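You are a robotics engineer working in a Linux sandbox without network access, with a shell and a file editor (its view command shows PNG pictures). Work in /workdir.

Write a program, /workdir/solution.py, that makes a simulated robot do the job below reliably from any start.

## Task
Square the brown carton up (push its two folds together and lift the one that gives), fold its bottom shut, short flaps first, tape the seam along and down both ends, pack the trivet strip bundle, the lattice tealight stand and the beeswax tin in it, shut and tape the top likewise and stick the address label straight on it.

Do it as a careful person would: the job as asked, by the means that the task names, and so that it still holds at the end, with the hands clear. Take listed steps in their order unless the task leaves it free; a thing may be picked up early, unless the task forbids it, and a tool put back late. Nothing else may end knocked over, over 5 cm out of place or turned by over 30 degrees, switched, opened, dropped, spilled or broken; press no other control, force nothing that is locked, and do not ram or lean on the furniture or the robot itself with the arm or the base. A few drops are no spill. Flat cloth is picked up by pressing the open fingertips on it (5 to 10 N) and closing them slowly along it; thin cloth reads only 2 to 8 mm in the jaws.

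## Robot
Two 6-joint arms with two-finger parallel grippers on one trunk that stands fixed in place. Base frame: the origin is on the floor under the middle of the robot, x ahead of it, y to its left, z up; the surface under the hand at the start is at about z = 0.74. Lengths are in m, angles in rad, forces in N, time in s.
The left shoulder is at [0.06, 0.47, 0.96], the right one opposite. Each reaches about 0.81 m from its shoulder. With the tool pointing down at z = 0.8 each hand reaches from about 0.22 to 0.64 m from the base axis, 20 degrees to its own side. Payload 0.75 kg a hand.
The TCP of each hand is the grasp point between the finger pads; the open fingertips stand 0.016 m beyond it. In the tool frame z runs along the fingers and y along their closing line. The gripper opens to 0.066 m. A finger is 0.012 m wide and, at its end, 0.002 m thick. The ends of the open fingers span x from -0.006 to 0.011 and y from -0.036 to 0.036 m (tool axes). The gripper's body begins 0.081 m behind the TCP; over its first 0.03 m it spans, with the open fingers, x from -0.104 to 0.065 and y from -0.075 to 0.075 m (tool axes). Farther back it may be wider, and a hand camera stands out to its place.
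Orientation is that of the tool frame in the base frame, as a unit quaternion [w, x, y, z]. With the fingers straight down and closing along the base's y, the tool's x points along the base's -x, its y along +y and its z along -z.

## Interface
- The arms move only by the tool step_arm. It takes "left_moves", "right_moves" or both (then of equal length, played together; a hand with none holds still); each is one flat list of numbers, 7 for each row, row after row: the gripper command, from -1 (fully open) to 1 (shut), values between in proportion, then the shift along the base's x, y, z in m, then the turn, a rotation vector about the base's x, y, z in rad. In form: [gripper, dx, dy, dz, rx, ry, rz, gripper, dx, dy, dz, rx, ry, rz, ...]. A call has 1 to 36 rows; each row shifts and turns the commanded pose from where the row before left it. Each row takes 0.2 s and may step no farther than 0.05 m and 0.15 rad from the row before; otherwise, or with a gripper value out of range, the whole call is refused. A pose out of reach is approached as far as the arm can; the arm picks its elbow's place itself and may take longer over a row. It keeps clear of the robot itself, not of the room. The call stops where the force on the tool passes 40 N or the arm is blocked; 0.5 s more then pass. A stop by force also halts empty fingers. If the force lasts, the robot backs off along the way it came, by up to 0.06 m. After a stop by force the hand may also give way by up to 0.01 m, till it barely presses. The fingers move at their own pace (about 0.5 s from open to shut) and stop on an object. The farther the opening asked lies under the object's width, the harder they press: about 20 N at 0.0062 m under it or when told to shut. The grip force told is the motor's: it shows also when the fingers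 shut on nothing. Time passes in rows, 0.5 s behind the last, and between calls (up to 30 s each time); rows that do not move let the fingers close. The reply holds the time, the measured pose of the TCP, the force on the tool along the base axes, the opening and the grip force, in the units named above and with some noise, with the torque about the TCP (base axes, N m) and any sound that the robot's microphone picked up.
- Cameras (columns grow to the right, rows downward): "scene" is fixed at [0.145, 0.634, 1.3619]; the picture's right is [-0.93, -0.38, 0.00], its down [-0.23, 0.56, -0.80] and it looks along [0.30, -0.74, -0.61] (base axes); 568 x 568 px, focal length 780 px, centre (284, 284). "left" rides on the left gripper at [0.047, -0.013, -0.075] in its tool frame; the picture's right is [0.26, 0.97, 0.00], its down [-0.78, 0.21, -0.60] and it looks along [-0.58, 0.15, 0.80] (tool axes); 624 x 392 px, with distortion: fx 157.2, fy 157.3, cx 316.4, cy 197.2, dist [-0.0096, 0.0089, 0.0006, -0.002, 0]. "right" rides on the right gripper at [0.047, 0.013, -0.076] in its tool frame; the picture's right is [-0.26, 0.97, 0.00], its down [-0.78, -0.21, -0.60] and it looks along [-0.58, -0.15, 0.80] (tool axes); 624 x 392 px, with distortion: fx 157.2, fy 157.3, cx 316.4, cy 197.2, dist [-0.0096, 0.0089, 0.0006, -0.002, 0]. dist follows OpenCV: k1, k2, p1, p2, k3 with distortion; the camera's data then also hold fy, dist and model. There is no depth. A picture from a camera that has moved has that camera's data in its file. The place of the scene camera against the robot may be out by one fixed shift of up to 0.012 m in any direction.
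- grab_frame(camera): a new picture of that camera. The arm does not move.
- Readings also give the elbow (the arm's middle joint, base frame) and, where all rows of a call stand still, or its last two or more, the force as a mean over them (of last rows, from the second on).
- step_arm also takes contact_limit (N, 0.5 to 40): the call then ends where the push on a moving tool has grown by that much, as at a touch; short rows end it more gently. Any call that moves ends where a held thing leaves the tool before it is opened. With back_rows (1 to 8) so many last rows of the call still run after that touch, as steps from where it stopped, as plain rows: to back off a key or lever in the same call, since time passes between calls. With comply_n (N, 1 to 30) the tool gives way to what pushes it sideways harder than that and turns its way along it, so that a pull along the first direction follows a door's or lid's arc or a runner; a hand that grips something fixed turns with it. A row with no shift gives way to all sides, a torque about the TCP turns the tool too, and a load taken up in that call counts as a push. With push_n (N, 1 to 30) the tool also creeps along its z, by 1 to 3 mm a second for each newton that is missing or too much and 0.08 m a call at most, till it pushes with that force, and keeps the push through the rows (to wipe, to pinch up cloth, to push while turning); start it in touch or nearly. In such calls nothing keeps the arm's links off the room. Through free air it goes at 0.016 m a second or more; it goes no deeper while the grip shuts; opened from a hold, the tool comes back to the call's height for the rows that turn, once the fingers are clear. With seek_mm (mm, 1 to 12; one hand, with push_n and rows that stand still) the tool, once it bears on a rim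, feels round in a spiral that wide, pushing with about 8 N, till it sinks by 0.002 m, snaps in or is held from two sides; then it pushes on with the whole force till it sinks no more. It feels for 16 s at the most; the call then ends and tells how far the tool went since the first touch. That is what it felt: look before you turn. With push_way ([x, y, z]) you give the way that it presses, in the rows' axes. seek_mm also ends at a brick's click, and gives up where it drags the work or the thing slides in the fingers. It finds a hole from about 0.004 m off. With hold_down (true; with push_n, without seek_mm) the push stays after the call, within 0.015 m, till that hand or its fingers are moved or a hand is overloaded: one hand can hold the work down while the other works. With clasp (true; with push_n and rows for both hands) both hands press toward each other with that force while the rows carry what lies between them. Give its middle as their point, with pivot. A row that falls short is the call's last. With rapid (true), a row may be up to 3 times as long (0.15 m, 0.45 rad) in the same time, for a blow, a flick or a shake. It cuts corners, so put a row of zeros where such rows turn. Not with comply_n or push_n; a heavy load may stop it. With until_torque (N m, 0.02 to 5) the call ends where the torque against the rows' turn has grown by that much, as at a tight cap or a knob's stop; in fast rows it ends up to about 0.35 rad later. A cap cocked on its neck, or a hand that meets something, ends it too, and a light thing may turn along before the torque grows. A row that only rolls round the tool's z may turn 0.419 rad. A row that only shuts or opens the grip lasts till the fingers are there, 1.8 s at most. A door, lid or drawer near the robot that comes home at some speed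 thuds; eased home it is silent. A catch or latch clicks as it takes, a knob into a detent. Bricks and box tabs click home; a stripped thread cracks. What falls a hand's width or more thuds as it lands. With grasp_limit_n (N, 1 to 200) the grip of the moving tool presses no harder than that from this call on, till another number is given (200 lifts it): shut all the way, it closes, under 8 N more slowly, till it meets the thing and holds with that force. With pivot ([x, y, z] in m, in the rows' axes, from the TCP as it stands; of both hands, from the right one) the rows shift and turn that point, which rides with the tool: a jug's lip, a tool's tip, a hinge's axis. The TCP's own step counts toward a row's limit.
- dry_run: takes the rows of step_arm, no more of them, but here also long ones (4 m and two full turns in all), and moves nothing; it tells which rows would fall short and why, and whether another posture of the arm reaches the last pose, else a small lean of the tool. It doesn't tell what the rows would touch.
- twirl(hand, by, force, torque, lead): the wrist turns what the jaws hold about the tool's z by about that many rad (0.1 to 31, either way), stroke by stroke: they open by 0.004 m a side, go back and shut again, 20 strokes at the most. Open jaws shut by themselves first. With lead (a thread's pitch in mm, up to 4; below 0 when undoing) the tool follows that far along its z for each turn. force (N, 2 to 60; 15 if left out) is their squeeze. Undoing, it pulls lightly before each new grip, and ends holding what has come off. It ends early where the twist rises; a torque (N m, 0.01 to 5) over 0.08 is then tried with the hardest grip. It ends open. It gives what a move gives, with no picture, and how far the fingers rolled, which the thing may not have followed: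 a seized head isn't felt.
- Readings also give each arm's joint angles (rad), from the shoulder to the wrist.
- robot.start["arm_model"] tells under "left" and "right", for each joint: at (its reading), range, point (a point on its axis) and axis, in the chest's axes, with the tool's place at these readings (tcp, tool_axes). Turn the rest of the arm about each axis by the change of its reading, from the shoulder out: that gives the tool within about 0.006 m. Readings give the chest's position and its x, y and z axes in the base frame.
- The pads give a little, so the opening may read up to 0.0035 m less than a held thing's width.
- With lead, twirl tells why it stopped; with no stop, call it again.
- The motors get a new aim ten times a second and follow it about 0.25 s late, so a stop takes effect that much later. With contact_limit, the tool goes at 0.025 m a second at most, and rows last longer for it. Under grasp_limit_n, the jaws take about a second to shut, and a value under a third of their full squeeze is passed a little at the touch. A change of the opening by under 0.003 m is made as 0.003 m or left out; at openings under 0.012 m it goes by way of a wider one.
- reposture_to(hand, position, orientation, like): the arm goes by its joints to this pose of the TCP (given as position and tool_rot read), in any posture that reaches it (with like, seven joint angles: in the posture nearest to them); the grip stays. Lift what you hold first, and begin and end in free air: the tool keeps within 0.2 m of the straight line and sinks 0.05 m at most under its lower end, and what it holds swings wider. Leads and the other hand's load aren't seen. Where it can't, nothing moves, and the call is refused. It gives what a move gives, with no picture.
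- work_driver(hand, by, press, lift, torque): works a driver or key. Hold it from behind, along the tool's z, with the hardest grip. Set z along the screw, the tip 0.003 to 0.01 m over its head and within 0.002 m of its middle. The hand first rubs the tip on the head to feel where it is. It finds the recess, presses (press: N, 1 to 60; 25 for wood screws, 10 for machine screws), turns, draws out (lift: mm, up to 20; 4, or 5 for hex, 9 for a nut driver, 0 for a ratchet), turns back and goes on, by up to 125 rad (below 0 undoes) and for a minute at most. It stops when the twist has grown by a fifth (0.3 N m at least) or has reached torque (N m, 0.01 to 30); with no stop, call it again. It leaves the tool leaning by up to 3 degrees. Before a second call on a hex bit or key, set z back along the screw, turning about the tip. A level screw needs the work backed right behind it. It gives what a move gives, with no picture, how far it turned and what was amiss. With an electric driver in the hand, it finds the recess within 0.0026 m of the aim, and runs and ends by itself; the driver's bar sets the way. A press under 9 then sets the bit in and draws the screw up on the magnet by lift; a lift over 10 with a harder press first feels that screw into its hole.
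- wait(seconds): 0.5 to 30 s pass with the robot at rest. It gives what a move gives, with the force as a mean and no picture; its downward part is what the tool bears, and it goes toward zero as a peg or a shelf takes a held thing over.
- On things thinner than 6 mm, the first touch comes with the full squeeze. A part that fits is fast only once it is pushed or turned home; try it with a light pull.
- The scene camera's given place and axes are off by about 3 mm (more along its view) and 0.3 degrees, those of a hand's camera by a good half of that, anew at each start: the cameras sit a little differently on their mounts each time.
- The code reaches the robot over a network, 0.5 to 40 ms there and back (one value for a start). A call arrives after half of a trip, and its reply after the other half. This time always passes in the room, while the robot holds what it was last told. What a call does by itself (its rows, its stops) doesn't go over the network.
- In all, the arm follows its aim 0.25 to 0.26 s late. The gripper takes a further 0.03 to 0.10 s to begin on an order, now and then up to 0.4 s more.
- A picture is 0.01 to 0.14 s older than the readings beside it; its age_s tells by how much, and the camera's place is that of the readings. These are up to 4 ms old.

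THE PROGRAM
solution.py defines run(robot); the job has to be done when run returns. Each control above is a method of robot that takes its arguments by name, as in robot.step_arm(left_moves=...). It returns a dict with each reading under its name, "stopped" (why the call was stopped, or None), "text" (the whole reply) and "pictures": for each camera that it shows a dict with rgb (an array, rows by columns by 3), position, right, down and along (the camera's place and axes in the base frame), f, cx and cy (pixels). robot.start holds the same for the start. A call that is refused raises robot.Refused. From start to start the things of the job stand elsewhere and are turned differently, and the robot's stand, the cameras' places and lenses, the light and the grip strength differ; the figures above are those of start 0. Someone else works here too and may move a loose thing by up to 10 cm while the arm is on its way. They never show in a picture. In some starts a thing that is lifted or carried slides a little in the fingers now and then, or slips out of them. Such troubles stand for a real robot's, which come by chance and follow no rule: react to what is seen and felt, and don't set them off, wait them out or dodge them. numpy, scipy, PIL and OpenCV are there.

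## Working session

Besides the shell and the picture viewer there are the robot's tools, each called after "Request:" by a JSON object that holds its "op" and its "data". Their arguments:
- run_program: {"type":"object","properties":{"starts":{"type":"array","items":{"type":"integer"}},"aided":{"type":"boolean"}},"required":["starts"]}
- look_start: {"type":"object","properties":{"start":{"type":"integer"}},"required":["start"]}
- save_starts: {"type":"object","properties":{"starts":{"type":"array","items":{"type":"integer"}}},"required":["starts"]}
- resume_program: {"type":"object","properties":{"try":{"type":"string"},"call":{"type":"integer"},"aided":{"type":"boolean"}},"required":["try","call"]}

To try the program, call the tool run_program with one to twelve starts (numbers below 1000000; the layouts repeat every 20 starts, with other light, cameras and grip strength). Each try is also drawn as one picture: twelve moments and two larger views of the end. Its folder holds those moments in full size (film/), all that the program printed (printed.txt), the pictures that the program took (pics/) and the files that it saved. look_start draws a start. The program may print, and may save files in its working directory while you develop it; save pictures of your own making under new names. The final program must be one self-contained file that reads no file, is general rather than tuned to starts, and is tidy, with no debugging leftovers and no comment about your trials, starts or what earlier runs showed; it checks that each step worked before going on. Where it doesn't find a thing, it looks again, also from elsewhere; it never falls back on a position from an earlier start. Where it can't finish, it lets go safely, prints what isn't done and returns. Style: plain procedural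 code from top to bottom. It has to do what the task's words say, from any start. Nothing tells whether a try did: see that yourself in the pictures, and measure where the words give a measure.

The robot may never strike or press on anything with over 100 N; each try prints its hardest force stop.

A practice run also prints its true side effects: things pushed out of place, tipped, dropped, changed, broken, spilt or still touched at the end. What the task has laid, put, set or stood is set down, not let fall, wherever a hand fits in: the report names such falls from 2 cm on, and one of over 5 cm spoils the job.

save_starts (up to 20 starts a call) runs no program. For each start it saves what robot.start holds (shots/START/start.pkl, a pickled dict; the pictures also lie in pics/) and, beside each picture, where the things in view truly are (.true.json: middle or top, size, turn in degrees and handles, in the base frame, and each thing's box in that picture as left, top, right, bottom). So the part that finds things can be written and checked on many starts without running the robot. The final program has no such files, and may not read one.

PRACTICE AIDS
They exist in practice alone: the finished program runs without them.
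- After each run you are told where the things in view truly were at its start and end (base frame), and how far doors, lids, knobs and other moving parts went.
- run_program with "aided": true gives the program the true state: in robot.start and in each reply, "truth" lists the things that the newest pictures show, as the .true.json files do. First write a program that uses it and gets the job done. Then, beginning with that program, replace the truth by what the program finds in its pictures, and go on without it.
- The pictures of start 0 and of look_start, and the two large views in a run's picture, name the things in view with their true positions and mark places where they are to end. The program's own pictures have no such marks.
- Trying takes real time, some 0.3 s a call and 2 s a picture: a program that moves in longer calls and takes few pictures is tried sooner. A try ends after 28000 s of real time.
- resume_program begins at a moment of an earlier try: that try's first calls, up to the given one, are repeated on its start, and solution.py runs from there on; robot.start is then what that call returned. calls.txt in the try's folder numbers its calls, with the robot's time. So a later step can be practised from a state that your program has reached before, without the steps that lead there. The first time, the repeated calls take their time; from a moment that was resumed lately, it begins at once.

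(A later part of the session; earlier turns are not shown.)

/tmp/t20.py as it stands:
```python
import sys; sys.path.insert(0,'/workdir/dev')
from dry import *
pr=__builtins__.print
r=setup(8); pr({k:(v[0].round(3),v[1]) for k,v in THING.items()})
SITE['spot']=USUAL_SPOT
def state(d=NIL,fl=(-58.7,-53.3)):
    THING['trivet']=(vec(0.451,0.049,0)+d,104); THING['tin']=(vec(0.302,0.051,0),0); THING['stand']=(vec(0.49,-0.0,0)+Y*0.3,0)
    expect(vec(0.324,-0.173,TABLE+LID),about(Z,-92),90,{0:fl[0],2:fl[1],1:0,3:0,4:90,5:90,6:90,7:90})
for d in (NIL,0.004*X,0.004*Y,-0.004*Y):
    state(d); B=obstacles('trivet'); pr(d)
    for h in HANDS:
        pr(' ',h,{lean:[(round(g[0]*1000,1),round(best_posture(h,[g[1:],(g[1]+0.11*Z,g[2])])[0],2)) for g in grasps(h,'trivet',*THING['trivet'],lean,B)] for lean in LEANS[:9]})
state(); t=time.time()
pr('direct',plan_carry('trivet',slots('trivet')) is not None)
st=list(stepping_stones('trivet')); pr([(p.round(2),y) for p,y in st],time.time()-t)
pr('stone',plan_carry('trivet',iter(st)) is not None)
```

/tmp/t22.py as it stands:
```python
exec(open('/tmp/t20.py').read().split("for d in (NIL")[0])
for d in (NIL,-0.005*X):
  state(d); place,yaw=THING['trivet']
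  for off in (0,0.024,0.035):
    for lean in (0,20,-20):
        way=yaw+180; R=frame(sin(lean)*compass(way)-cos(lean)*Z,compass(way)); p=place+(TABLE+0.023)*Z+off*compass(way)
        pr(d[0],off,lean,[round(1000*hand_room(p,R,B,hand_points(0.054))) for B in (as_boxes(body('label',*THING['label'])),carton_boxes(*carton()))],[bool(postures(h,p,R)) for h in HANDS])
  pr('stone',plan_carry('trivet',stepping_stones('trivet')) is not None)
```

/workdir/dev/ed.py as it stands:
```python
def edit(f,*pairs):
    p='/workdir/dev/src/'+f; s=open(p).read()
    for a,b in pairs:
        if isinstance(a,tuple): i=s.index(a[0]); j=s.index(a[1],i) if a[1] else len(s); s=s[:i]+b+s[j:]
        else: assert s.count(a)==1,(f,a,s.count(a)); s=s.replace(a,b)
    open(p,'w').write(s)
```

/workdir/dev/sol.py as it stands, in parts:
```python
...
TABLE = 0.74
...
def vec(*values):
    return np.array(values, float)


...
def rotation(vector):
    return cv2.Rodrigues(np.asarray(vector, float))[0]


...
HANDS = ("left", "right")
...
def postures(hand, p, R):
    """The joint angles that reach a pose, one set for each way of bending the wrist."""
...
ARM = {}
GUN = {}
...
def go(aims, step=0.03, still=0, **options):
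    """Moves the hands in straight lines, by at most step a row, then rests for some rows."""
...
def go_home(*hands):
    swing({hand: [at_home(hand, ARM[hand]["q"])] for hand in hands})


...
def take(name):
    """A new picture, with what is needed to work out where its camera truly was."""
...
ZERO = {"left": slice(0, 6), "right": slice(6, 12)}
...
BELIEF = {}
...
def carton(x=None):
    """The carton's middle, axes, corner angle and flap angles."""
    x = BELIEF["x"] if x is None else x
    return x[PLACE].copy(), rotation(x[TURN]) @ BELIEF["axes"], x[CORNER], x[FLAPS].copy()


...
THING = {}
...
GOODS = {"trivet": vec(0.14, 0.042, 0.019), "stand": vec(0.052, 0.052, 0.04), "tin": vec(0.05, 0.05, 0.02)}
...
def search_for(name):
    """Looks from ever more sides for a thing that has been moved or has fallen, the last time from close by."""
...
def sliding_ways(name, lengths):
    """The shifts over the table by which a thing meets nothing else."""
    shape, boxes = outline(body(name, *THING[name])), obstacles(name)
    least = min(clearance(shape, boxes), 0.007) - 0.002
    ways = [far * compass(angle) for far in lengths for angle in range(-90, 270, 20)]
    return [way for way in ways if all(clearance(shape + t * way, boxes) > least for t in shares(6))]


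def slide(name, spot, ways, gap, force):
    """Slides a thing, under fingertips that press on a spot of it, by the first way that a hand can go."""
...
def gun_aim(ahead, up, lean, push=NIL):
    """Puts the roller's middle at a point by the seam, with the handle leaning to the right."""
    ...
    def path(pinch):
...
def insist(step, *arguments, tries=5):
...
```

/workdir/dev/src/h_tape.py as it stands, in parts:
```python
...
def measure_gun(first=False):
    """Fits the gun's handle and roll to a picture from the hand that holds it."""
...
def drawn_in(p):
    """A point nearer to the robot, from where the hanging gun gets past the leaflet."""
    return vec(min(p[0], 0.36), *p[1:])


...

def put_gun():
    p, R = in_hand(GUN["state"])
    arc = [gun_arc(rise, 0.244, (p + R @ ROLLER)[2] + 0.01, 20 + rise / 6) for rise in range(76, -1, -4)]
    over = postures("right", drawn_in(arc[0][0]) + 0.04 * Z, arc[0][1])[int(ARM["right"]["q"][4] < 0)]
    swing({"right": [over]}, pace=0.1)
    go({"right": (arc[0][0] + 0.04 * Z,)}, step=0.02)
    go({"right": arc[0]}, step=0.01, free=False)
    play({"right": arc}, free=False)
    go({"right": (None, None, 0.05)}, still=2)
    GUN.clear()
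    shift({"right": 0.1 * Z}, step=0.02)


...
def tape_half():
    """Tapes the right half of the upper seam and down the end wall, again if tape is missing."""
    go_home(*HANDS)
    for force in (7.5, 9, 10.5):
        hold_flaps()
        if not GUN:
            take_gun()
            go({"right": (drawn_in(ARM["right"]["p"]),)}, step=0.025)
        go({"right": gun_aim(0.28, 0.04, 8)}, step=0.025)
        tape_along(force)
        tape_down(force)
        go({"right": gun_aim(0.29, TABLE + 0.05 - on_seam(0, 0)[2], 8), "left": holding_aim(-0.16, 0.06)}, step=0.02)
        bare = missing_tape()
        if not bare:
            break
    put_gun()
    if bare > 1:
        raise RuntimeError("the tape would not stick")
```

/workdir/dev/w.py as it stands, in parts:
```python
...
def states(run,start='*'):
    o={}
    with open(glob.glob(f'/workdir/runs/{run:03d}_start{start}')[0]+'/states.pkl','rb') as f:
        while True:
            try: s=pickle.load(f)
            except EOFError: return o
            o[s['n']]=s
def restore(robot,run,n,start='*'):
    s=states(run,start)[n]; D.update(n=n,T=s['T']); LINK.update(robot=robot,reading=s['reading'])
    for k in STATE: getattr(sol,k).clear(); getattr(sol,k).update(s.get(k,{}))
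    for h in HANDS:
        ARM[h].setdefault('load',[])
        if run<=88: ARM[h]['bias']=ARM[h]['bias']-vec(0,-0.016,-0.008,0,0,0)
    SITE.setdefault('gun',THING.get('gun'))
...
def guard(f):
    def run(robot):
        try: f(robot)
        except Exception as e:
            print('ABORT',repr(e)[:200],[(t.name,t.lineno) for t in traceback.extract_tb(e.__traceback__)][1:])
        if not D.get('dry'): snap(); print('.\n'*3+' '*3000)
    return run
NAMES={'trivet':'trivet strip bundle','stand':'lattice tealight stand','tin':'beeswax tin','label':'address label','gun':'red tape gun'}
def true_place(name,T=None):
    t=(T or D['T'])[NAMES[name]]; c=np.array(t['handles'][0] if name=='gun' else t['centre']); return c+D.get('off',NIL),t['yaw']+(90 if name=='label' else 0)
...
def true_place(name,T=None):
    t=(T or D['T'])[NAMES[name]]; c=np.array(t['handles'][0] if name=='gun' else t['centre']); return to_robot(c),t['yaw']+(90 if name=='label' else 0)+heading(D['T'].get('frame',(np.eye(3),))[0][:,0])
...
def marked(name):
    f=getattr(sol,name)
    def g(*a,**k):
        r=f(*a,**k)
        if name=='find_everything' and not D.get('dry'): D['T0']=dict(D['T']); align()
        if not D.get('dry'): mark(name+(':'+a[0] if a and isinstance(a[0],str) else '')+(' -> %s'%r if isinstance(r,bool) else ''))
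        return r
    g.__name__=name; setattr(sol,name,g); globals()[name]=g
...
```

```bash
cd /workdir; cat dev/src/f_carton.py
```

```text
# ---------------------------------------------------------------- erecting the carton

SITE = {}
USUAL_SPOT = vec(0.32, -0.17, 0)
ON_FLAPS = TABLE + HINGE[0] + FLAP
ON_BOTTOM = TABLE + LID
CLASP_GAP, CLASP_SHIFT, CLASP_FORCE = 0.032, 0.048, 11


def outward(R, hand):
    """The direction out of that end of the carton which is nearer to a hand."""
    return R[:, 0] * np.sign(R[1, 0]) * SIDE[hand]


def fold_tool(R, hand):
    return frame(-cos(38) * Z - sin(38) * outward(R, hand), -X)


def clasp_aim(hand, p, R, grip, back=0.0, force=0.0):
    """Open fingertips on an end wall. The grip is (place, camera's side, lean) in the carton's axes."""
    out, side = outward(R, hand), R @ grip[1]
    lean = grip[2] + np.clip(np.degrees(SIDE[hand] * side[1]), -8, 8)
    return *touching(p + R @ grip[0] + (END + back) * out, -out, side, lean), CLASP_GAP, -force * out


def away(R):
    """The level direction across the carton, away from the robot."""
    return unit(np.cross(outward(R, "left"), Z))


def roll_path(p, R, rising, end, offset, camera, lean=0):
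    """The carton's poses, each with its grip, as it is lifted, rolled a quarter and set down."""
    turn = wrap(90 - heading(R[:, 0]), 180)
    path = [(p, R, (offset @ R, camera @ R, 0))]
    for t in np.linspace(0, 1, 16):
        axes = about(Z, t * turn) @ about(np.cross(rising, Z), 90 * t) @ R
        path.append((level(p + t * (end - p)) + 0.9 * Z, axes, (offset @ R, camera @ R, t * lean)))
    return path + [(end, *path[-1][1:])]


def onto_flaps(p, R, corner, spot):
    middle = level(p + CLASP_SHIFT / np.tan(np.radians(corner)) * R[:, 0]) + (TABLE + FLANK) * Z
    return roll_path(middle, R, -R[:, 2], spot + ON_FLAPS * Z, CLASP_SHIFT * Z, R[:, 2])


def onto_side(p, R, _, spot):
    return roll_path(p, R, away(R), spot + (TABLE + FLANK) * Z, CLASP_SHIFT * away(R), -Z)


def onto_bottom(p, R, _, spot):
    return roll_path(p, R, R[:, 2], spot + ON_BOTTOM * Z, CLASP_SHIFT * Z + 0.033 * R[:, 2], -R[:, 2], -12)


def drag_path(hand, p, R, goal, turn, alone=False):
    """The aims of fingertips that press on the flat carton as it slides to a goal and turns."""
    left = compass(90 + np.clip(wrap(heading(R[:, 0]) - 90, 180), -20, 20))
    spot, side, gap = NIL, np.cross(Z, left), OPEN
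    if not alone:
        spot = (0.155 if hand == "left" else -0.085) * left
        spot -= np.clip(0.28 - (p + spot)[0], -0.035, 0.04) * side
        spot, side, gap = R @ np.clip(spot @ R, (-0.16, 0, -0.09), (0.16, 0, 0.09)), SIDE[hand] * left, 0.03
    return [(*touching(level(p + t * (goal - p)) + about(Z, t * turn) @ spot + (TABLE + 0.009) * Z,
                       -Z, about(Z, t * turn) @ side, 14 if hand == "left" else 0), gap) for t in np.linspace(0, 1, 15)]


def plan_site():
    """Chooses where to open and to work the carton; gives the boxes that must then be free."""
    p, R, _, _ = carton()
    fixed = obstacles("carton", *GOODS)
    goods = [outline(body(name, *THING[name])) for name in GOODS]

    def clasps(*steps):
        return [(hand, *clasp_aim(hand, *step, back)[:2])
                for step in steps for hand in HANDS for back in (0, 0.02)]

    def opening_needs(place, turn):
        axes = lying(90 * np.sign(R[1, 0]) + turn)
        poses = clasps(onto_flaps(place - WIDTH / 2 * axes[:, 0], axes, 90, place)[0])
        poses += [(hand, *tip_at(place + TABLE * Z + far * outward(axes, hand), fold_tool(axes, hand)))
                  for hand in HANDS for far in (0.175, 0.195)]
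        poses.append(("left", *drag_path("left", place, R, place + vec(0.01, -0.01, 0), 0)[-1][:2]))
        bent = place - 0.12 * axes[:, 0] + (TABLE + 0.053) * Z
        there = place + p[2] * Z
        slid = [blend(a, b, t) for a, b in (((p, R), (there, R)), ((there, R), (there, axes)), ((p, R), (there, axes)))
                for t in (0.5, 1)]
        return poses, [*zip(*carton_boxes(bent, axes, 135, np.zeros(8)))] + [
            (*step, vec(LENGTH + WIDTH, 0.01, 2 * (HINGE[0] + FLAP)) / 2) for step in slid]

    def working_needs(place, _):
        first = onto_side(place + ON_FLAPS * Z, frame(-Z, Y), 90, place)
        second = onto_bottom(*first[-1][:2], 90, place)
        sizes = [(yaw, vec(2 * END + 0.03, 2 * FLANK + 0.01, 0.1)) for yaw in range(0, 180, 20)]
        sizes.append((90, vec(2 * END + 0.01, 2 * (HINGE[0] + FLAP) + 0.01, 0.1)))
        return clasps(first[0], first[-1], second[0], second[-1]), [
            box for spot in (place, USUAL_SPOT) for yaw, size in sizes
            for box in moved([block(NIL, size)], spot + TABLE * Z, about(Z, yaw))]

    def best(needs, usual, shifts, turns):
        rated = []
        for x, y, turn in itertools.product((0.32, 0.31), usual + shifts, turns):
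            poses, boxes = needs(vec(x, y, 0), turn)
            room = min(hand_room(*aim, fixed) if postures(hand, *aim) else -1 for hand, *aim in poses)
            boxes += [box for _, *aim in poses for box in moved(hand_boxes(CLASP_GAP), *aim)]
            in_the_way = sum(clearance(points, as_boxes(boxes)) < 0.005 for points in goods)
            cost = (400 * max(0.006 - room, 0) + 0.8 * in_the_way
                    + 12 * abs(y - usual) + 30 * (0.32 - x) + 0.15 * abs(turn))
            rated.append((cost, (vec(x, y, 0), turn), boxes))
        return min(rated, key=lambda r: r[0])[1:]

    (SITE["spot"], _), working = best(working_needs, USUAL_SPOT[1], np.arange(-0.01, 0.07, 0.01), [0])
    SITE["flat"], unfolding = best(opening_needs, -0.21, np.arange(-0.04, 0.17, 0.02), (0, -8))
    return as_boxes(working + unfolding)


def drag():
    """Slides the flat carton under the fingertips to where it is to be opened; turning it takes both hands."""
    goal, slant = SITE["flat"]
    for attempt in range(8):
        p, R, _, _ = carton()
        turn = np.clip(wrap(90 + slant - heading(R[:, 0]), 180), -32, 32)
        if np.abs(level(p) - goal).max() < 0.008 + 0.001 * attempt and abs(turn) < 3 + min(attempt, 5):
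            return
        paths = both(drag_path, p, R, goal, turn)
        if abs(turn) < 3 or best_posture("left", paths["left"])[0] < 0:
            paths, turn = {"right": drag_path("right", p, R, goal, 0, alone=True)}, 0
            go_home("left")
        reach({hand: [(*overhead(hand, *aims[0][:2]), OPEN)] + aims for hand, aims in paths.items()})
        look(*paths, slide=0.003)
        if np.linalg.norm(carton()[0] - p) > 0.01:
            continue
        go({hand: (aims[0][0] + 0.015 * Z, *aims[0][1:]) for hand, aims in paths.items()})
        go({hand: (*aims[0], -3 * Z) for hand, aims in paths.items()}, step=0.006, free=False)
        felt = {hand: lag(hand) * Z for hand in paths}
        play({hand: [(point + felt[hand], *rest, -8 * Z) for point, *rest in aims[:1] + aims]
              for hand, aims in paths.items()}, free=False)
        went = level(np.mean([lag(hand) for hand in paths], axis=0))
        shift(dict.fromkeys(paths, 0.01 * Z), step=0.006, free=False)
        go({hand: (*overhead(hand, *aims[-1][:2]), OPEN) for hand, aims in paths.items()})
        expect(goal + went + p[2] * Z, about(Z, turn) @ R)
        look(*paths, slide=0.012, yaw=5)
    raise RuntimeError("the flat carton would not slide into place")


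def open_folds():
    """Pushes the two folds together, lifts the one that gives and bends it well past square."""
    def beside(hand, back, z, push=NIL):
        return *tip_at(level(carton()[0]) + (0.175 + back) * outward(carton()[1], hand) + z * Z, tools[hand]), 0, push

    def squeeze(back, force, lift=0.0):
        return {anchor: beside(anchor, back, height[anchor], force * u - 1.5 * Z),
                lifter: beside(lifter, back - 0.002, height[lifter] + lift, -force * u)}

    def arc(angle):
        return start + WIDTH * ((cos(angle) - cos(7)) * u + (sin(angle) - sin(7)) * Z)

    drag()
    p, R, _, _ = carton()
    u = unit(level(R[:, 0]))
    anchor, lifter = HANDS if u[1] < 0 else HANDS[::-1]
    tools = {hand: fold_tool(R, hand) for hand in HANDS}
    reach({hand: [(*beside(hand, 0.04, TABLE + 0.13)[:2], OPEN), beside(hand, 0, TABLE)] for hand in HANDS})
    look(slide=0.002, yaw=0.5)
    if np.linalg.norm(carton()[0] - p) > 0.015:
        raise RuntimeError("the flat carton has been moved")
    go(both(beside, 0.018, TABLE + 0.045))
    settle(*HANDS, within=0.002)
    for up in (0.034, 0.022, 0.011):
        go(both(beside, 0.018, TABLE + up))
    go({hand: beside(hand, 0.015, TABLE - 0.0025 - lag(hand)[2], -2.5 * Z) for hand in HANDS}, step=0.005, free=False)
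    touch = {hand: fingertips(hand)[2] for hand in HANDS}
    height = {anchor: touch[anchor] + 0.001, lifter: touch[lifter] + 0.006}
    for _ in range(7):
        go(both(beside, 0.016, TABLE + 0.02), step=0.01, free=False)
        go(squeeze(0.016, 0), step=0.005, free=False)
        go(squeeze(0.001, 2), step=0.004, free=False)
        too_high = {anchor: max(fingertips(anchor)[2] - touch[anchor] - 0.001, 0),
                    lifter: fingertips(lifter)[2] - touch[lifter] - 0.006}
        print('   height',[(h,((fingertips(h)[2]-touch[h])*1000).round(1),round(touch[h],4),LINK['reading'][h+'_force'][2]) for h in HANDS])
        if max(map(abs, too_high.values())) < 0.0009:
            break
        height = {hand: height[hand] - 0.8 * too_high[hand] for hand in HANDS}
    for force, lift in ((10, 0), (14, 0.012)):
        go(squeeze(0.001, force, lift), step=0.004, still=2 * (lift > 0))
        print('   fold',force,[(h,((fingertips(h)[2]-touch[h])*1000).round(1),((pose(h)[0]-ARM[h]['p'])@u*1000).round(1)) for h in HANDS])
    base, start = pose(anchor)[0], pose(lifter)[0]
    if (base - ARM[anchor]["p"] - start + ARM[lifter]["p"]) @ u > 0.02:
        raise RuntimeError("the fingers slid off the fold")
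    for angle, force in ((12, 10), (20, 7), (35, 5), (50, 4), (65, 3), (80, 3)):
        push = force * unit(arc(angle) - base)
        go({anchor: (base, None, None, push - 4 * Z), lifter: (arc(angle), None, None, -push)}, step=0.008)
        print('   arc',angle,[(h,((pose(h)[0]-ARM[h]['p'])*1000).round(0)) for h in HANDS])
    go({lifter: (arc(88), None, None, -u - 7 * Z)}, step=0.008)
    go({anchor: (base - 0.03 * u + 0.03 * Z,)})
    go({anchor: (base - 0.12 * u + 0.2 * Z, None, OPEN)})
    play({lifter: [(arc(angle), None, None, -u - np.interp(angle, (100, 120), (7, 4)) * Z)
                   for angle in range(90, 136, 3)]})
    call("wait", seconds=3)
    play({lifter: [(arc(angle) + 0.015 * Z,) for angle in np.arange(130, 74, -5)]}, free=False)
    go({lifter: (ARM[lifter]["p"] + 0.06 * u + 0.08 * Z, None, OPEN)}, step=0.02)
    expect(level(p) - WIDTH / 2 * (1 - cos(83)) * u + (TABLE + CARD + WIDTH / 2 * sin(83)) * Z, corner=83)
    look(unless=(p, R, 2), slide=0.01, yaw=3, corner=5, rise=0.001, flaps=dict.fromkeys(range(8), 1))


def roll_over(plan, top):
    """Clasps the carton by its ends and rolls it as a plan says, so that its top faces the given way."""
    def aims(step, back=0.0, force=0.0, up=0.0):
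        return {hand: clasp_aim(hand, step[0] + up * Z, *step[1:], back + felt[hand], force) for hand in HANDS}

    if carton()[1][:, 2] @ top > 0.7:
        return
    felt = dict.fromkeys(HANDS, 0)
    path = plan(*carton()[:3], SITE["spot"])
    reach({hand: [(*aims(path[0], 0.07, up=0.1)[hand][:2], OPEN)] + [aims(step)[hand] for step in path]
           for hand in HANDS})
    go({hand: (*aim[:2], OPEN) for hand, aim in aims(path[0], 0.06, up=0.05).items()})
    look(slide=0.002, yaw=0.5, corner=0.5)
    path = plan(*carton()[:3], SITE["spot"])
    go(aims(path[0], 0.025, up=0.03))
    go(aims(path[0], 0.02))
    settle(*HANDS, within=0.002)
    go(aims(path[0], -0.008), step=0.006, free=False)
    felt = {hand: (pose(hand)[0] - ARM[hand]["p"]) @ outward(path[0][1], hand) - 0.008 for hand in HANDS}
    print('   felt',felt)
    go(aims(path[0], force=CLASP_FORCE))
    go(aims(path[1], force=CLASP_FORCE), step=0.015)
    play({hand: [aims(step, force=CLASP_FORCE)[hand] for step in path[2:-1]] for hand in HANDS})
    print('   held',[(h,((pose(h)[0]-ARM[h]['p'])*1000).round(0)) for h in HANDS])
    before = carton()
    expect(*path[-1][:2])
    go(aims(path[-1], force=CLASP_FORCE, up=0.015), step=0.015)
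    go(aims(path[-1], force=CLASP_FORCE, up=-0.003), step=0.005)
    go(aims(path[-1], 0.02), step=0.01, free=False)
    go(aims(path[-1], 0.025, up=0.03))
    go({hand: (*aim[:2], OPEN) for hand, aim in aims(path[-1], 0.08, up=0.1).items()})
    look(unless=before, slide=0.008, yaw=3, corner=4, rise=0.001, flaps=dict.fromkeys(range(8), 1.5))
```

```bash
cd /workdir; sed -n 255,292p runs/117_start69/calls.txt | tr '\n' ';'; echo; ls runs/117_start69/pics | grep png | tr '\n' ' ' | cut -c1-1500; echo; grep -n reposture runs/117_start66/calls.txt | tr '\n' ';'
```

```text
255 530.2 s step_arm;256 536.1 s step_arm;257 537.1 s step_arm;258 538.0 s step_arm;259 538.0 s grab_frame;260 538.1 s grab_frame;261 542.2 s step_arm;262 550.0 s step_arm;263 550.9 s step_arm;264 550.9 s grab_frame;265 552.2 s step_arm;266 552.9 s step_arm;267 553.6 s step_arm;268 554.8 s step_arm;269 555.7 s step_arm;270 556.8 s step_arm;271 556.8 s grab_frame;272 562.1 s step_arm;273 562.1 s grab_frame;274 564.2 s step_arm;275 565.5 s step_arm;276 566.8 s step_arm;277 571.1 s step_arm;278 573.2 s step_arm;279 573.2 s grab_frame;280 574.7 s step_arm;281 576.0 s step_arm;282 578.2 s step_arm;283 579.7 s step_arm;284 584.2 s step_arm;285 585.5 s step_arm;286 587.0 s step_arm;287 588.5 s step_arm;288 589.2 s step_arm;289 591.2 s step_arm;290 591.9 s reposture_to;291 593.6 s step_arm;292 594.7 s step_arm;
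000_left.png 000_right.png 000_scene.png 004_left.png 006_left.png 009_left.png 011_left.png 014_left.png 015_scene.png 019_right.png 023_right.png 026_right.png 029_right.png 031_right.png 034_right.png 035_scene.png 042_right.png 065_right.png 073_right.png 076_right.png 084_right.png 088_left.png 089_right.png 120_left.png 121_right.png 130_left.png 131_right.png 145_left.png 146_right.png 154_left.png 155_right.png 162_left.png 163_right.png 172_left.png 173_right.png 176_left.png 177_right.png 184_left.png 185_right.png 189_left.png 190_right.png 210_left.png 211_right.png 218_left.png 219_right.png 223_left.png 229_left.png 232_right.png 238_right.png 242_right.png 254_right.png 259_right.png 263_right.png 269_right.png 277_left.png 278_right.png 286_left.png 287_right.png 290_left.png 291_right.png 298_left.png 299_right.png 303_left.png 310_left.png 312_right.png 319_right.png 337_left.png 338_right.png 341_left.png 346_left.png 349_right.png 356_right.png 360_right.png 372_right.png 377_right.png 381_right.png 386_right.png 400_left.png 401_right.png 414_left.png 415_right.png 420_left.png 421_right.png 433_left.png 434_right.png 441_left.png 442_right.png 467_left.png 468_right.png 473_left.png 488_right.png 494_right.png 504_right.png 511_right.png 521_right.png 537_right.png 543_right.png 554_left.png 555_right.png 573_left.png 574_right.png 576_left.png 577_right.png 586_left.png 587_right.png 590_left.png 591_right.png 597_left.png 598_right.png 601_left.png 602

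128:128 250.4 s reposture_to;130:130 256.5 s reposture_to;149:149 290.3 s reposture_to;151:151 297.8 s reposture_to;233:233 500.8 s reposture_to;237:237 505.0 s reposture_to;406:406 839.2 s reposture_to;410:410 844.3 s reposture_to;442:442 902.8 s reposture_to;446:446 907.6 s reposture_to;503:503 1007.0 s reposture_to;505:505 1012.6 s reposture_to;543:543 1090.5 s reposture_to;545:545 1097.8 s reposture_to;899:899 1800.5 s reposture_to;931:931 1866.8 s reposture_to;935:935 1871.9 s reposture_to;
```

```bash
cd /workdir; sed -n 245,300p dev/src/c_vision.py; cat > /tmp/t23.py <<'E'
import sys; sys.path.insert(0,'/workdir/dev')
from dry import *
pr=__builtins__.print
for run,st in ((106,'54'),(106,'55'),(106,'56'),(98,'25'),(98,'35'),(98,'48'),(98,'49'),(98,'52')):
    try: S=states(run,st)
    except Exception as e: pr(run,st,e); continue
    was=False
    for n,s in S.items():
        g=s.get('GUN')
        if g and s['ARM']['right']['p'][2]>1.15 and not was:
            a=s['ARM']['right']; pr(run,st,n,a['p'].round(3),a['q'].round(2),g['state'].round(3)); was=True
        if not g: was=False
E
python3 /tmp/t23.py
```

```text
# ---------------------------------------------------------------- the carton's model
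# Its x runs along the long walls and its z toward the top flaps. The walls are numbered
# round it, 0 and 2 being the long ones; flaps 0 to 3 are their top flaps and 4 to 7 their
# bottom flaps. A flap's angle is 0 in line with its wall and 90 when shut, and the corner
# angle between walls 0 and 3 is 2 when the carton lies flat and 90 when it is square.

LENGTH, WIDTH, CARD, FLAP = 0.21, 0.14, 0.0035, 0.07
HINGE = (0.0505, 0.047) * 2
END, FLANK, LID = LENGTH / 2 + CARD, WIDTH / 2 + CARD, HINGE[0] + CARD / 2
PANELS = 0.5 * np.array([(LENGTH, 2 * HINGE[0], CARD), (WIDTH, 2 * HINGE[1], CARD)] * 2
                        + [(LENGTH - 2 * CARD, FLAP, CARD), (WIDTH - 2 * CARD, FLAP, CARD)] * 4)
CARTON_EDGES = edge_points(PANELS, 0.008)

# One belief holds the joints' zero errors, the cameras' mounts and the carton's state.
ZERO = {"left": slice(0, 6), "right": slice(6, 12)}
MOUNT = {"left": slice(12, 18), "right": slice(18, 24), "scene": slice(24, 30)}
PLACE, TURN, CORNER, FLAPS, CARTON = slice(30, 33), slice(33, 36), 36, slice(37, 45), slice(30, 45)
RIG_SPREAD = vec(*[0.035, 0.01, 0.012, 0.07, 0.035, 0.06] * 2, *([0.0018] * 3 + [0.003] * 3) * 2,
                 *[0.012] * 3, *[0.006] * 3)
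BELIEF = {}


def folds(corner):
    """The four folds between the walls, in the carton's axes."""
    short, long = WIDTH * compass(-corner), LENGTH * X
    return np.array([-long - short, long - short, long + short, short - long]) / 2


def carton(x=None):
    """The carton's middle, axes, corner angle and flap angles."""
    x = BELIEF["x"] if x is None else x
    return x[PLACE].copy(), rotation(x[TURN]) @ BELIEF["axes"], x[CORNER], x[FLAPS].copy()


def carton_boxes(p, R, corner, flaps):
    middles, axes = np.zeros((12, 3)), np.zeros((12, 3, 3))
    ends = folds(corner)
    for wall in range(4):
        a, b = ends[wall], ends[(wall + 1) % 4]
        along = unit(b - a)
        out = vec(-along[1], along[0], 0)
        middles[wall], axes[wall] = (a + b + CARD * out) / 2, (along, Z, out)
        for flap, up in ((wall, Z), (wall + 4, -Z)):
            c, s = cos(flaps[flap]), sin(flaps[flap])
            middles[flap + 4] = middles[wall] + HINGE[wall] * up + FLAP / 2 * (c * up - s * out)
            axes[flap + 4] = along, c * up - s * out, c * out + s * up
    return middles @ R.T + p, R @ axes.transpose(0, 2, 1), PANELS


def expect(p=None, R=None, corner=None, flaps=None):
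    """Sets what the carton should be like after a step; flaps maps numbers to angles."""
    x = BELIEF["x"]
    now = carton()
    BELIEF["axes"], x[TURN] = now[1] if R is None else R, 0
    x[PLACE], x[CORNER] = now[0] if p is None else p, now[2] if corner is None else corner
    for flap, angle in (flaps or {}).items():
106 54 239 [ 0.357 -0.447  1.204] [-0.01 -0.07  1.15  0.16  2.09 -0.01] [-0.008 -0.     0.016  0.011 -0.161  0.007]
106 54 320 [ 0.357 -0.451  1.203] [-0.03 -0.07  1.16  0.15  2.09 -0.03] [-0.006  0.     0.013  0.015 -0.112  0.01 ]
106 55 206 [ 0.314 -0.449  1.213] [-0.02 -0.17  1.24  0.16  2.15  0.02] [-0.01   0.001  0.021  0.007 -0.077  0.009]
106 55 280 [ 0.322 -0.451  1.21 ] [-0.03 -0.13  1.2   0.16  2.18  0.  ] [-0.01   0.001  0.019  0.014 -0.128  0.006]
106 56 286 [ 0.323 -0.454  1.21 ] [-0.04 -0.13  1.21  0.16  2.16  0.  ] [-0.005  0.001  0.019  0.01  -0.093  0.007]
106 56 361 [ 0.33  -0.452  1.21 ] [-0.03 -0.1   1.18  0.16  2.18  0.  ] [-0.005  0.002  0.02   0.008 -0.112  0.005]
98 25 194 [ 0.338 -0.45   1.208] [-0.03 -0.11  1.2   0.16  2.12  0.01] [-0.011  0.     0.016  0.002 -0.124  0.008]
98 25 268 [ 0.344 -0.452  1.21 ] [-0.03 -0.1   1.17  0.16  2.12 -0.  ] [-0.011  0.     0.018  0.001 -0.121  0.009]
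98 35 220 [ 0.327 -0.448  1.21 ] [-0.02 -0.14  1.22  0.16  2.13  0.01] [-0.009  0.     0.018  0.016 -0.066  0.006]
98 35 298 [ 0.33  -0.452  1.214] [-0.03 -0.14  1.2   0.16  2.13 -0.02] [-0.01   0.     0.023  0.013 -0.036  0.01 ]
98 48 217 [ 0.339 -0.448  1.212] [-0.02 -0.1   1.16  0.16  2.14  0.03] [-0.01   0.     0.021  0.019 -0.146  0.002]
98 48 294 [ 0.355 -0.45   1.209] [-0.02 -0.04  1.11  0.16  2.14 -0.  ] [-0.008  0.001  0.02   0.016 -0.182 -0.004]
98 49 202 [ 0.319 -0.451  1.211] [-0.03 -0.2   1.27  0.16  2.08  0.03] [-0.005  0.     0.021  0.01  -0.012  0.008]
98 49 278 [ 0.326 -0.453  1.213] [-0.05 -0.24  1.31  0.16  1.99 -0.01] [-0.006  0.001  0.023  0.004  0.092  0.006]
98 52 199 [ 0.345 -0.438  1.209] [ 0.02 -0.06  1.14  0.17  2.16  0.04] [-0.01   0.     0.019  0.006 -0.168  0.005]
98 52 275 [ 0.355 -0.438  1.205] [ 0.02 -0.03  1.11  0.16  2.16  0.01] [-0.009  0.001  0.016  0.017 -0.178  0.004]
```

```bash
cd /workdir; cat > /tmp/t24.py <<'E'
import sys; sys.path.insert(0,'/workdir/dev')
from dry import *
pr=__builtins__.print
for run,n,st in ((106,280,'55'),(98,294,'48')):
  restore(None,run,n,st); pr(carton()[0],BELIEF['x'][ZERO['right']].round(3))
  for sw in (0.1,-0.1,-0.2,-0.3,-0.4,-0.5):
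    GUN['state'][4]=sw; o=[]
    for a in ((0.28,0.04,8),(0.02,0.04,18),(0,0.012,18),(0.07,0.012,14),(0.135,0.012,10),(0.15,0.015,20),(0.15,0.01,55),(0.12,-0.02,88),(0.22,-0.02,50)):
        q=[q for q in postures('right',*gun_aim(*a)[:2]) if q[4]>0]
        o.append('%.2f'%q[0][4] if q else 'none')
    pr(sw,o)
E
python3 /tmp/t24.py
```

```text
[ 0.3129 -0.171   0.8613] [ 0.001  0.005 -0.006 -0.033  0.028  0.049]
0.1 ['1.97', '1.74', '1.64', '1.72', '1.78', '1.78', '1.94', '1.95', '1.96']
-0.1 ['2.17', '1.94', '1.83', '1.91', '1.98', '1.97', '2.07', '2.05', '2.09']
-0.2 ['2.27', '2.04', '1.93', '2.01', '2.07', '2.07', '2.13', '2.10', '2.15']
-0.3 ['2.36', '2.14', '2.02', '2.10', '2.17', '2.16', '2.20', '2.14', '2.22']
-0.4 ['2.45', '2.23', '2.11', '2.19', '2.25', '2.24', '2.26', '2.19', '2.28']
-0.5 ['2.54', '2.31', '2.20', '2.27', '2.34', '2.33', '2.32', '2.24', '2.35']
[ 0.3215 -0.1726  0.8621] [ 0.025  0.001  0.004 -0.043 -0.006 -0.115]
0.1 ['1.97', '1.76', '1.65', '1.73', '1.79', '1.78', '1.94', '1.96', '1.96']
-0.1 ['2.18', '1.96', '1.85', '1.93', '1.99', '1.98', '2.07', '2.06', '2.09']
-0.2 ['2.28', '2.07', '1.95', '2.03', '2.09', '2.08', '2.14', '2.11', '2.16']
-0.3 ['2.38', '2.16', '2.04', '2.12', '2.18', '2.17', '2.20', '2.17', '2.23']
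-0.4 ['2.47', '2.26', '2.14', '2.21', '2.28', '2.26', '2.27', '2.22', '2.30']
-0.5 ['2.56', '2.35', '2.23', '2.30', '2.36', '2.35', '2.34', '2.26', '2.36']
```

```bash
cd /workdir; cat > /tmp/e.py <<'E'
import sys; sys.path.insert(0,'/workdir/dev')
from ed import *
edit('h_tape.py',
('''def put_gun():
''','''def hang_gun():
    """Draws the lifted gun in, and leans the hand after it if it has not swung down far enough."""
    lacking = min(GUN["state"][4] + 0.11, 0)
    go({"right": (drawn_in(ARM["right"]["p"]), ARM["right"]["R"] @ rotation(lacking * Y))}, step=0.025)
    GUN["state"] = GUN["state"] - vec(0, 0, 0, 0, 0.7 * lacking, 0)
    measure_gun()


def put_gun():
'''),
('''            go({"right": (drawn_in(ARM["right"]["p"]),)}, step=0.025)
''','''            hang_gun()
'''))
E
python3 /tmp/e.py; dev/final; python3 /tmp/t22.py | tail -20
```

```text
0.0 0 0 [-10, 53] [True, False]
0.0 0 20 [-21, 82] [True, False]
0.0 0 -20 [-2, 21] [False, False]
0.0 0.024 0 [-2, 30] [True, False]
0.0 0.024 20 [-6, 60] [True, False]
0.0 0.024 -20 [6, 9] [False, True]
0.0 0.035 0 [4, 19] [False, False]
0.0 0.035 20 [-5, 50] [True, False]
0.0 0.035 -20 [16, 2] [False, True]
stone False
-0.005 0 0 [-10, 52] [True, False]
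-0.005 0 20 [-16, 80] [True, False]
-0.005 0 -20 [1, 20] [False, False]
-0.005 0.024 0 [2, 30] [True, False]
-0.005 0.024 20 [-6, 60] [True, False]
-0.005 0.024 -20 [7, 8] [False, True]
-0.005 0.035 0 [4, 19] [False, False]
-0.005 0.035 20 [-1, 50] [True, False]
-0.005 0.035 -20 [17, 4] [False, True]
stone False
```

```bash
cd /workdir; grep -h "MARK splay\|MARK find\|MARK carry" runs/106_start5[456]/printed.txt runs/098_start{25,35,48}/printed.txt; sed -n 1,140p dev/src/d_find.py
```

```text
MARK find_everything call 28 t 55.7
MARK carry:tin -> True call 44 t 102.9
MARK carry:stand -> True call 64 t 139.1
MARK splay call 426 t 844.3
MARK carry:trivet -> False call 427 t 850.1
MARK carry:trivet -> True call 462 t 926.1
MARK carry:trivet -> False call 468 t 943.8
MARK carry:tin -> True call 489 t 978.8
MARK carry:trivet -> False call 489 t 978.8
MARK carry:trivet -> True call 503 t 1002.5
MARK carry:trivet -> True call 520 t 1037.7
MARK carry:stand -> False call 520 t 1037.7
MARK carry:stand -> True call 536 t 1068.9
MARK carry:stand -> True call 556 t 1104.8
MARK find_everything call 28 t 56.1
MARK carry:stand -> True call 44 t 101.1
MARK carry:tin -> True call 60 t 128.5
MARK splay call 384 t 794.5
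MARK carry:trivet -> False call 385 t 800.1
MARK carry:trivet -> True call 401 t 835.5
MARK carry:trivet -> True call 421 t 872.2
MARK carry:tin -> False call 421 t 872.2
MARK carry:tin -> True call 439 t 910.7
MARK carry:tin -> True call 456 t 945.0
MARK carry:stand -> False call 456 t 945.0
MARK carry:stand -> True call 471 t 974.8
MARK carry:stand -> True call 488 t 1008.6
MARK find_everything call 28 t 56.0
MARK carry:trivet -> True call 46 t 103.1
MARK carry:stand -> True call 66 t 138.2
MARK carry:tin -> True call 122 t 268.0
MARK splay call 469 t 947.5
MARK carry:trivet -> False call 470 t 953.1
MARK carry:trivet -> False call 470 t 953.1
MARK carry:trivet -> False call 470 t 953.1
MARK carry:tin -> True call 493 t 995.3
MARK carry:trivet -> False call 493 t 995.3
MARK carry:trivet -> True call 512 t 1030.2
MARK carry:trivet -> True call 529 t 1063.8
MARK carry:stand -> False call 529 t 1063.8
MARK carry:stand -> True call 543 t 1090.9
MARK carry:stand -> True call 564 t 1129.2
MARK find_everything call 28 t 55.3
MARK carry:trivet -> True call 46 t 99.3
MARK splay call 373 t 758.5
MARK carry:trivet -> False call 374 t 763.8
MARK carry:trivet -> True call 388 t 793.4
MARK carry:trivet -> True call 408 t 829.7
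MARK carry:tin -> False call 408 t 829.7
MARK carry:tin -> True call 423 t 862.6
MARK carry:tin -> True call 445 t 907.7
MARK carry:stand -> False call 445 t 907.7
MARK carry:stand -> True call 460 t 938.9
MARK carry:stand -> True call 486 t 994.4
MARK find_everything call 28 t 56.4
MARK carry:stand -> True call 48 t 105.3
MARK carry:tin -> True call 65 t 131.5
MARK splay call 403 t 807.1
MARK carry:trivet -> False call 404 t 812.6
MARK carry:trivet -> True call 418 t 843.8
MARK carry:trivet -> True call 436 t 878.1
MARK carry:tin -> False call 436 t 878.1
MARK carry:tin -> True call 454 t 911.2
MARK carry:tin -> True call 475 t 952.6
MARK carry:stand -> False call 475 t 952.6
MARK carry:stand -> True call 490 t 981.0
MARK carry:stand -> True call 508 t 1022.2
MARK find_everything call 28 t 56.7
MARK carry:trivet -> True call 45 t 103.0
MARK carry:stand -> True call 60 t 129.6
MARK splay call 397 t 825.7
MARK carry:trivet -> False call 398 t 831.3
MARK carry:trivet -> False call 398 t 831.3
MARK carry:trivet -> False call 398 t 831.3
MARK carry:tin -> True call 418 t 873.1
MARK carry:trivet -> False call 418 t 873.1
MARK carry:trivet -> True call 433 t 906.7
MARK carry:trivet -> True call 452 t 943.1
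MARK carry:stand -> False call 452 t 943.1
MARK carry:stand -> True call 468 t 973.5
MARK carry:stand -> True call 488 t 1010.1
# ---------------------------------------------------------------- finding things

SURVEY = {
    "left": ((-0.5, 0.3, 0.9, -0.1, 1.9, 1.5), (-0.6, 0.0, 1.9, -0.9, 0.7, 0.6),
             (-1.1, 0.7, 0.8, 0.0, 1.5, 0.6), (-1.2, 0.2, 1.8, 0.7, 0.4, -1.0),
             (-1.0, 0.2, 1.8, -0.7, 0.6, -1.7)),
    "right": ((-0.3, -0.1, 1.6, -0.2, 1.8, -2.1), (-0.9, 0.2, 2.0, 0.7, 1.7, 0.3),
              (0.0, -0.3, 2.4, 1.0, 0.9, -1.0), (0.6, 0.2, 1.0, -0.3, 1.8, -1.7),
              (0.6, 0.2, 1.4, -0.2, 1.7, -0.4), (0.9, 0.3, 1.4, -0.1, 1.3, 1.0))}


def survey(turn):
    """Pictures of the whole table from many sides, first by one hand and then by the other."""
    pictures = []
    travel({hand: vec(*HOME[hand], 0, 1.5, 0) for hand in HANDS}, dict.fromkeys(HANDS, OPEN))
    for hand in HANDS:
        for q in SURVEY[hand]:
            swing({hand: [vec(*q) + vec(0, 0, 0, turn, 0, 0)] * 2})
            pictures.append(take(hand))
        pictures.append(take("scene"))
        go_home(hand)
    return pictures


def patch(middle, half_x, half_y, cell):
    """A level grid of points."""
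    x, y = (cell * np.arange(-int(half / cell), int(half / cell) + 1) for half in (half_x, half_y))
    return level(middle) + np.stack(np.meshgrid(x, y, [0], indexing="ij"), -1)[:, :, 0]


def mosaic(pictures, colour, points, by_vote=False):
    """How much of a colour the pictures show at the points: by the steeper views, or by a vote of all."""
    total, weight = np.zeros((2, *points.shape[:-1]))
    walls = carton_boxes(*carton())
    for picture in pictures:
        eye, axes = camera_pose(picture)
        rays = (points - eye) @ axes
        steep = (eye[2] - points[..., 2]) / np.linalg.norm(rays, axis=-1)
        pixels = project(picture, rays)
        seen = lookup(picture["clear"], pixels) * (rays[..., 2] > 0.03)
        seen = seen * (steep > 0.2 if by_vote else (steep > 0.35) * steep ** 2)
        if upper_flaps():
            seen[seen > 0] *= ~hidden(rays[seen > 0], seen_from(walls, eye, axes))
        total += seen * lookup(picture[colour], pixels)
        weight += seen
    return total / (weight + (0.5 if by_vote else 1e-6))


def oblong(length, width, x0=0, y0=0):
    return lambda x, y: np.maximum(np.abs(x - x0) - length / 2, np.abs(y - y0) - width / 2)


def disc(radius, x0=0, y0=0):
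    return lambda x, y: np.hypot(x - x0, y - y0) - radius


def pair(shape):
    return lambda x, y: shape(np.abs(x), y)


def without(shape, cut):
    return lambda x, y: np.maximum(shape(x, y), -cut(x, y))


# A look has the merit from which a match is sure, its extent, the headings to try and a list
# of (colour, height, outline); an outline gives the distance to its edge.
LOOKS = {
    "carton": (0, 0.24, range(-180, 0, 3), [("card", 0.005, oblong(LENGTH + WIDTH, 2 * (HINGE[0] + FLAP)))]),
    "trivet": (0.5, 0.09, range(-90, 90, 6), [("wood", 0.019, pair(oblong(0.046, 0.042, 0.047))),
                                              ("white", 0.019, oblong(0.048, 0.042))]),
    "fallen trivet": (0.55, 0.09, range(-90, 90, 6), [("wood", 0.038, pair(oblong(0.046, 0.022, 0.047))),
                                                     ("white", 0.038, oblong(0.048, 0.022))]),
    "stand": (0.24, 0.05, range(0, 90, 10), [("white", 0.022, disc(0.018))] + [
        ("wood", height, without(oblong(0.052, 0.052), oblong(0.04, 0.04))) for height in (0.004, 0.038)]),
    "fallen stand": (0.45, 0.05, range(-90, 90, 10), [("wood", height, oblong(0.054, 0.046))
                                                      for height in (0.01, 0.046)]),
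    "tin": (0.4, 0.035, [0], [("yellow", 0.02, disc(0.02))]),
    "fallen tin": (0.55, 0.04, [0], [("white", 0.02, disc(0.025))]),
    "label": (0.55, 0.085, range(-90, 90, 5), [("white", 0.075, oblong(0.114, 0.076))]),
    "leaflet": (0.3, 0.24, range(-30, 30, 3), [("white", 0.005, oblong(0.03, 0.42, 0.015))]),
    "gun": (0.45, 0.2, range(-180, 180, 4), [("red", 0.04, oblong(0.12, 0.022)),
                                             ("red", 0.054, disc(0.035, 0.13, 0.024))]),
    "roll": (0.4, 0.07, [0], [("card", 0.095, oblong(0.08, 0.048, 0, 0.0025))]),
    "handle": (0.5, 0.08, range(-90, 90, 4), [("red", 0.033, oblong(0.12, 0.022))])}
TABLE_TOP = vec(0.44, -0.22, 0), 0.34, 0.68


def best_match(kind, pictures, area, cell, yaws, taken=None):
    """How well, where and at which heading a look best fits within an area, outside the taken boxes."""
    _, extent, _, layers = LOOKS[kind]
    grid = patch(area[0], area[1] + extent, area[2] + extent, cell) + (TABLE + area[0][2]) * Z
    inside_area = (np.abs(grid - area[0])[..., :2] <= area[1:]).all(-1)
    if taken:
        inside_area[inside_area] = distances(grid[inside_area] + 0.01 * Z, taken) > 0.01
    views = [mosaic(pictures, colour, grid + height * Z) for colour, height, _ in layers]
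    found = []
    for yaw in yaws:
        x, y, _ = np.moveaxis(patch(NIL, extent, extent, cell) @ about(Z, yaw), -1, 0)
        merit = 0
        for view, (_, _, shape) in zip(views, layers):
            inside = ramp(shape(x, y), cell / 2, -cell / 2)
            border = (shape(x, y) < 0.006 + 0.1 * extent) - inside
            kernel = inside / inside.sum() - (0.5 if kind == "carton" else 1) * border / border.sum()
            merit = merit + inside_area * cv2.filter2D(view, -1, kernel) / len(views)
        found.append((merit.max(), yaw, np.unravel_index(merit.argmax(), merit.shape)))
    merit, yaw, cell = max(found)
    return merit, grid[cell] - TABLE * Z, yaw


def locate(kind, pictures, area=TABLE_TOP, taken=None):
    """How sure it is that the pictures show a look (1 will do), and its place and heading."""
    sure, _, yaws, _ = LOOKS[kind]
    _, place, yaw = best_match(kind, pictures, area, 0.004, yaws, taken)
    finer = yaw + np.arange(-6, 7) if len(yaws) > 1 else yaws
    merit, place, yaw = best_match(kind, pictures, (place, 0.006, 0.006), 0.001, finer, taken)
    return merit / sure, place * (1, 1, area[0][2] > 0), yaw


# Points in the gun's red handle and in its brown roll for each way that it can lie: on either side,
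# placed by its handle, or standing on its roll, by which it is then placed, with the handle at some tilt.
HANDLE = np.linspace(-0.05 * X, 0.05 * X, 5)
ON_ROLL = (-21, -3, 14, 31, 49)
GUN_LIES = {lie: (HANDLE + 0.03 * Z,
                  [vec(0.13, 0.026 * side, 0.03) + 0.04 * compass(a * side) for a in range(30, 151, 30)])
            for lie, side in (("gun", 1), ("fallen gun", -1))}
GUN_LIES.update({tilt: ((HANDLE + vec(-0.13, 0, 0.026)) @ about(Y, -tilt) + 0.053 * Z,
                        [0.04 * about(Y, a) @ X + 0.053 * Z for a in range(0, 360, 60)]) for tilt in ON_ROLL})


def locate_gun(pictures, area, cell=0.006):
    """How sure the best match of a displaced gun is, its place and heading, and the way it lies."""
    @functools.lru_cache(None)
    def layer(colour, height):
        return mosaic(pictures, colour, grid + (TABLE + height) * Z, by_vote=True)

    def share(colour, points, yaw):
        return np.mean([np.roll(layer(colour, round(z, 2)), (round(-x / cell), round(-y / cell)), (0, 1))
                        for x, y, z in points @ about(Z, yaw).T], axis=0)

    grid, found = patch(*area, cell), []
```

```bash
cd /workdir; cat > solution.py <<'E'
import sys; sys.path.insert(0,'/workdir/dev')
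from w import *
marked('slide'); marked('slide_clear')
def tell(name):
    T={}
    for c in ('left','right','scene'): T.update(take(c)['truth'])
    t=T.get(NAMES[name]); print('   ',name,'believed',THING[name][0].round(3),THING[name][1],'truly',t and (true_place(name)[0].round(3),round(true_place(name)[1]),t['tilt']))
def main(robot):
    restore(robot,98,397,'48'); go_home(*HANDS)
    print({k:(v[0].round(3),v[1]) for k,v in THING.items()},carton()[0])
    for name in GOODS:
        tell(name)
        ways=[w for w in sliding_ways(name,(0.05,)) if (THING[name][0]+w)[0]>0.28]
        ways.sort(key=lambda w:np.linalg.norm(THING[name][0]+w-THING['label'][0]))
        print('   way',ways[0].round(3),sol.slide(name,THING[name][0]+(TABLE+0.021)*Z,ways,0,7)); sol.search_for(name); tell(name)
    insist(pack)
run=guard(main)
E
python3 - <<'E'
import sys; sys.path.insert(0,'/workdir/dev')
from w import *
restore(None,98,397,'48'); print({k:(v[0].round(3),v[1]) for k,v in THING.items()},carton()[0])
E
```

```text
{'trivet': (array([0.4  , 0.044, 0.   ]), np.float64(-90.0)), 'stand': (array([0.48 , 0.004, 0.   ]), np.float64(0.0)), 'tin': (array([0.3  , 0.053, 0.   ]), 0), 'label': (array([0.525, 0.114, 0.   ]), np.int64(5)), 'leaflet': (array([ 0.599, -0.238,  0.   ]), np.int64(-1)), 'gun': (array([ 0.405, -0.661,  0.   ]), np.int64(5))} [ 0.3251 -0.1718  0.7947]
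```

Request:
{"op": "resume_program", "data": {"try": "098_start48", "call": 397, "aided": true}}

```text
start 48: the program ran to its end; ended at 1167 s after 175 calls; force stops 0; side effects: none; picture: runs/118_start48/film.png
truly, at the start (base frame, m): brown carton middle [0.298, -0.205, 0.742], turned -87.0 degrees; trivet strip bundle middle [0.428, 0.003, 0.749], turned 106.0 degrees; brown carton inside top [0.253, -0.208, 0.813], turned -87.0 degrees; lattice tealight stand middle [0.494, -0.18, 0.76], turned 123.0 degrees; beeswax tin middle [0.302, 0.051, 0.75], turned -141.0 degrees; address label middle [0.527, 0.112, 0.815], turned -86.0 degrees; brown carton back top flap middle [0.392, -0.34, 0.751], turned to 0.0 degrees (shut 90.0, open 0.0); brown carton back wall middle [0.306, -0.345, 0.751], turned to 178.0 degrees (shut 90.0, open 0.0); brown carton front top flap middle [0.384, -0.2, 0.742], turned to 0.0 degrees (shut 90.0, open 0.0); brown carton left top flap middle [0.378, -0.165, 0.748], turned to 0.0 degrees (shut 90.0, open 0.0); leaflet middle [0.699, -0.241, 0.873], turned -92.0 degrees; brown carton left wall middle [0.296, -0.17, 0.748], turned to 2.0 degrees (shut 90.0, open 0.0); brown carton back bottom flap middle [0.22, -0.35, 0.751], turned to 0.0 degrees (shut 90.0, open 0.0); brown carton front bottom flap middle [0.212, -0.21, 0.742], turned to 0.0 degrees (shut 90.0, open 0.0); brown carton left bottom flap middle [0.214, -0.175, 0.748], turned to 0.0 degrees (shut 90.0, open 0.0); red tape gun middle [0.495, -0.643, 0.769], turned 3.0 degrees
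truly, at the end (base frame, m): brown carton middle [0.402, -0.176, 0.792], turned -91.0 degrees; trivet strip bundle middle [0.358, -0.194, 0.757], turned 89.0 degrees; brown carton inside top [0.33, -0.175, 0.748], turned -91.0 degrees; lattice tealight stand middle [0.296, -0.219, 0.767], turned -1.0 degrees; beeswax tin middle [0.298, -0.13, 0.757], turned 8.0 degrees; address label middle [0.527, 0.112, 0.815], turned -86.0 degrees; brown carton right top flap middle [0.328, -0.282, 0.875], turned to 0.0 degrees (shut 90.0, open 0.0); brown carton right wall middle [0.328, -0.282, 0.792], turned to 89.4 degrees (shut 90.0, open 0.0); red tape gun middle [0.499, -0.646, 0.769], turned 5.0 degrees; brown carton back top flap middle [0.23, -0.174, 0.864], turned to -53.2 degrees (shut 90.0, open 0.0); brown carton front top flap middle [0.433, -0.177, 0.861], turned to -59.9 degrees (shut 90.0, open 0.0); brown carton right bottom flap middle [0.328, -0.247, 0.746], turned to 89.8 degrees (shut 90.0, open 0.0); brown carton back wall middle [0.258, -0.175, 0.792], turned to 90.6 degrees (shut 90.0, open 0.0); brown carton back bottom flap middle [0.294, -0.175, 0.742], turned to 90.2 degrees (shut 90.0, open 0.0); brown carton front bottom flap middle [0.366, -0.176, 0.742], turned to 90.2 degrees (shut 90.0, open 0.0)
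truly, parts that move: brown carton back top flap turns from 90 (shut) to 0 (open) degrees: 0 at the start, -90.7 to 2.8 on the way, -53.2 at the end; brown carton back wall turns from 90 (shut) to 0 (open) degrees: 178 at the start, 45 to 178 on the way, 90.6 at the end; brown carton front top flap turns from 90 (shut) to 0 (open) degrees: 0 at the start, -101.2 to 1.5 on the way, -59.9 at the end; brown carton left top flap turns from 90 (shut) to 0 (open) degrees: 0 at the start, 0 to 0 on the way, -0 at the end; brown carton left wall turns from 90 (shut) to 0 (open) degrees: 2 at the start, 2 to 135 on the way, 89.4 at the end; brown carton back bottom flap turns from 90 (shut) to 0 (open) degrees: 0 at the start, -1.5 to 90.3 on the way, 90.2 at the end; brown carton front bottom flap turns from 90 (shut) to 0 (open) degrees: 0 at the start, -1.5 to 90.4 on the way, 90.2 at the end; brown carton left bottom flap turns from 90 (shut) to 0 (open) degrees: 0 at the start, 0 to 139.7 on the way, 89.8 at the end
```

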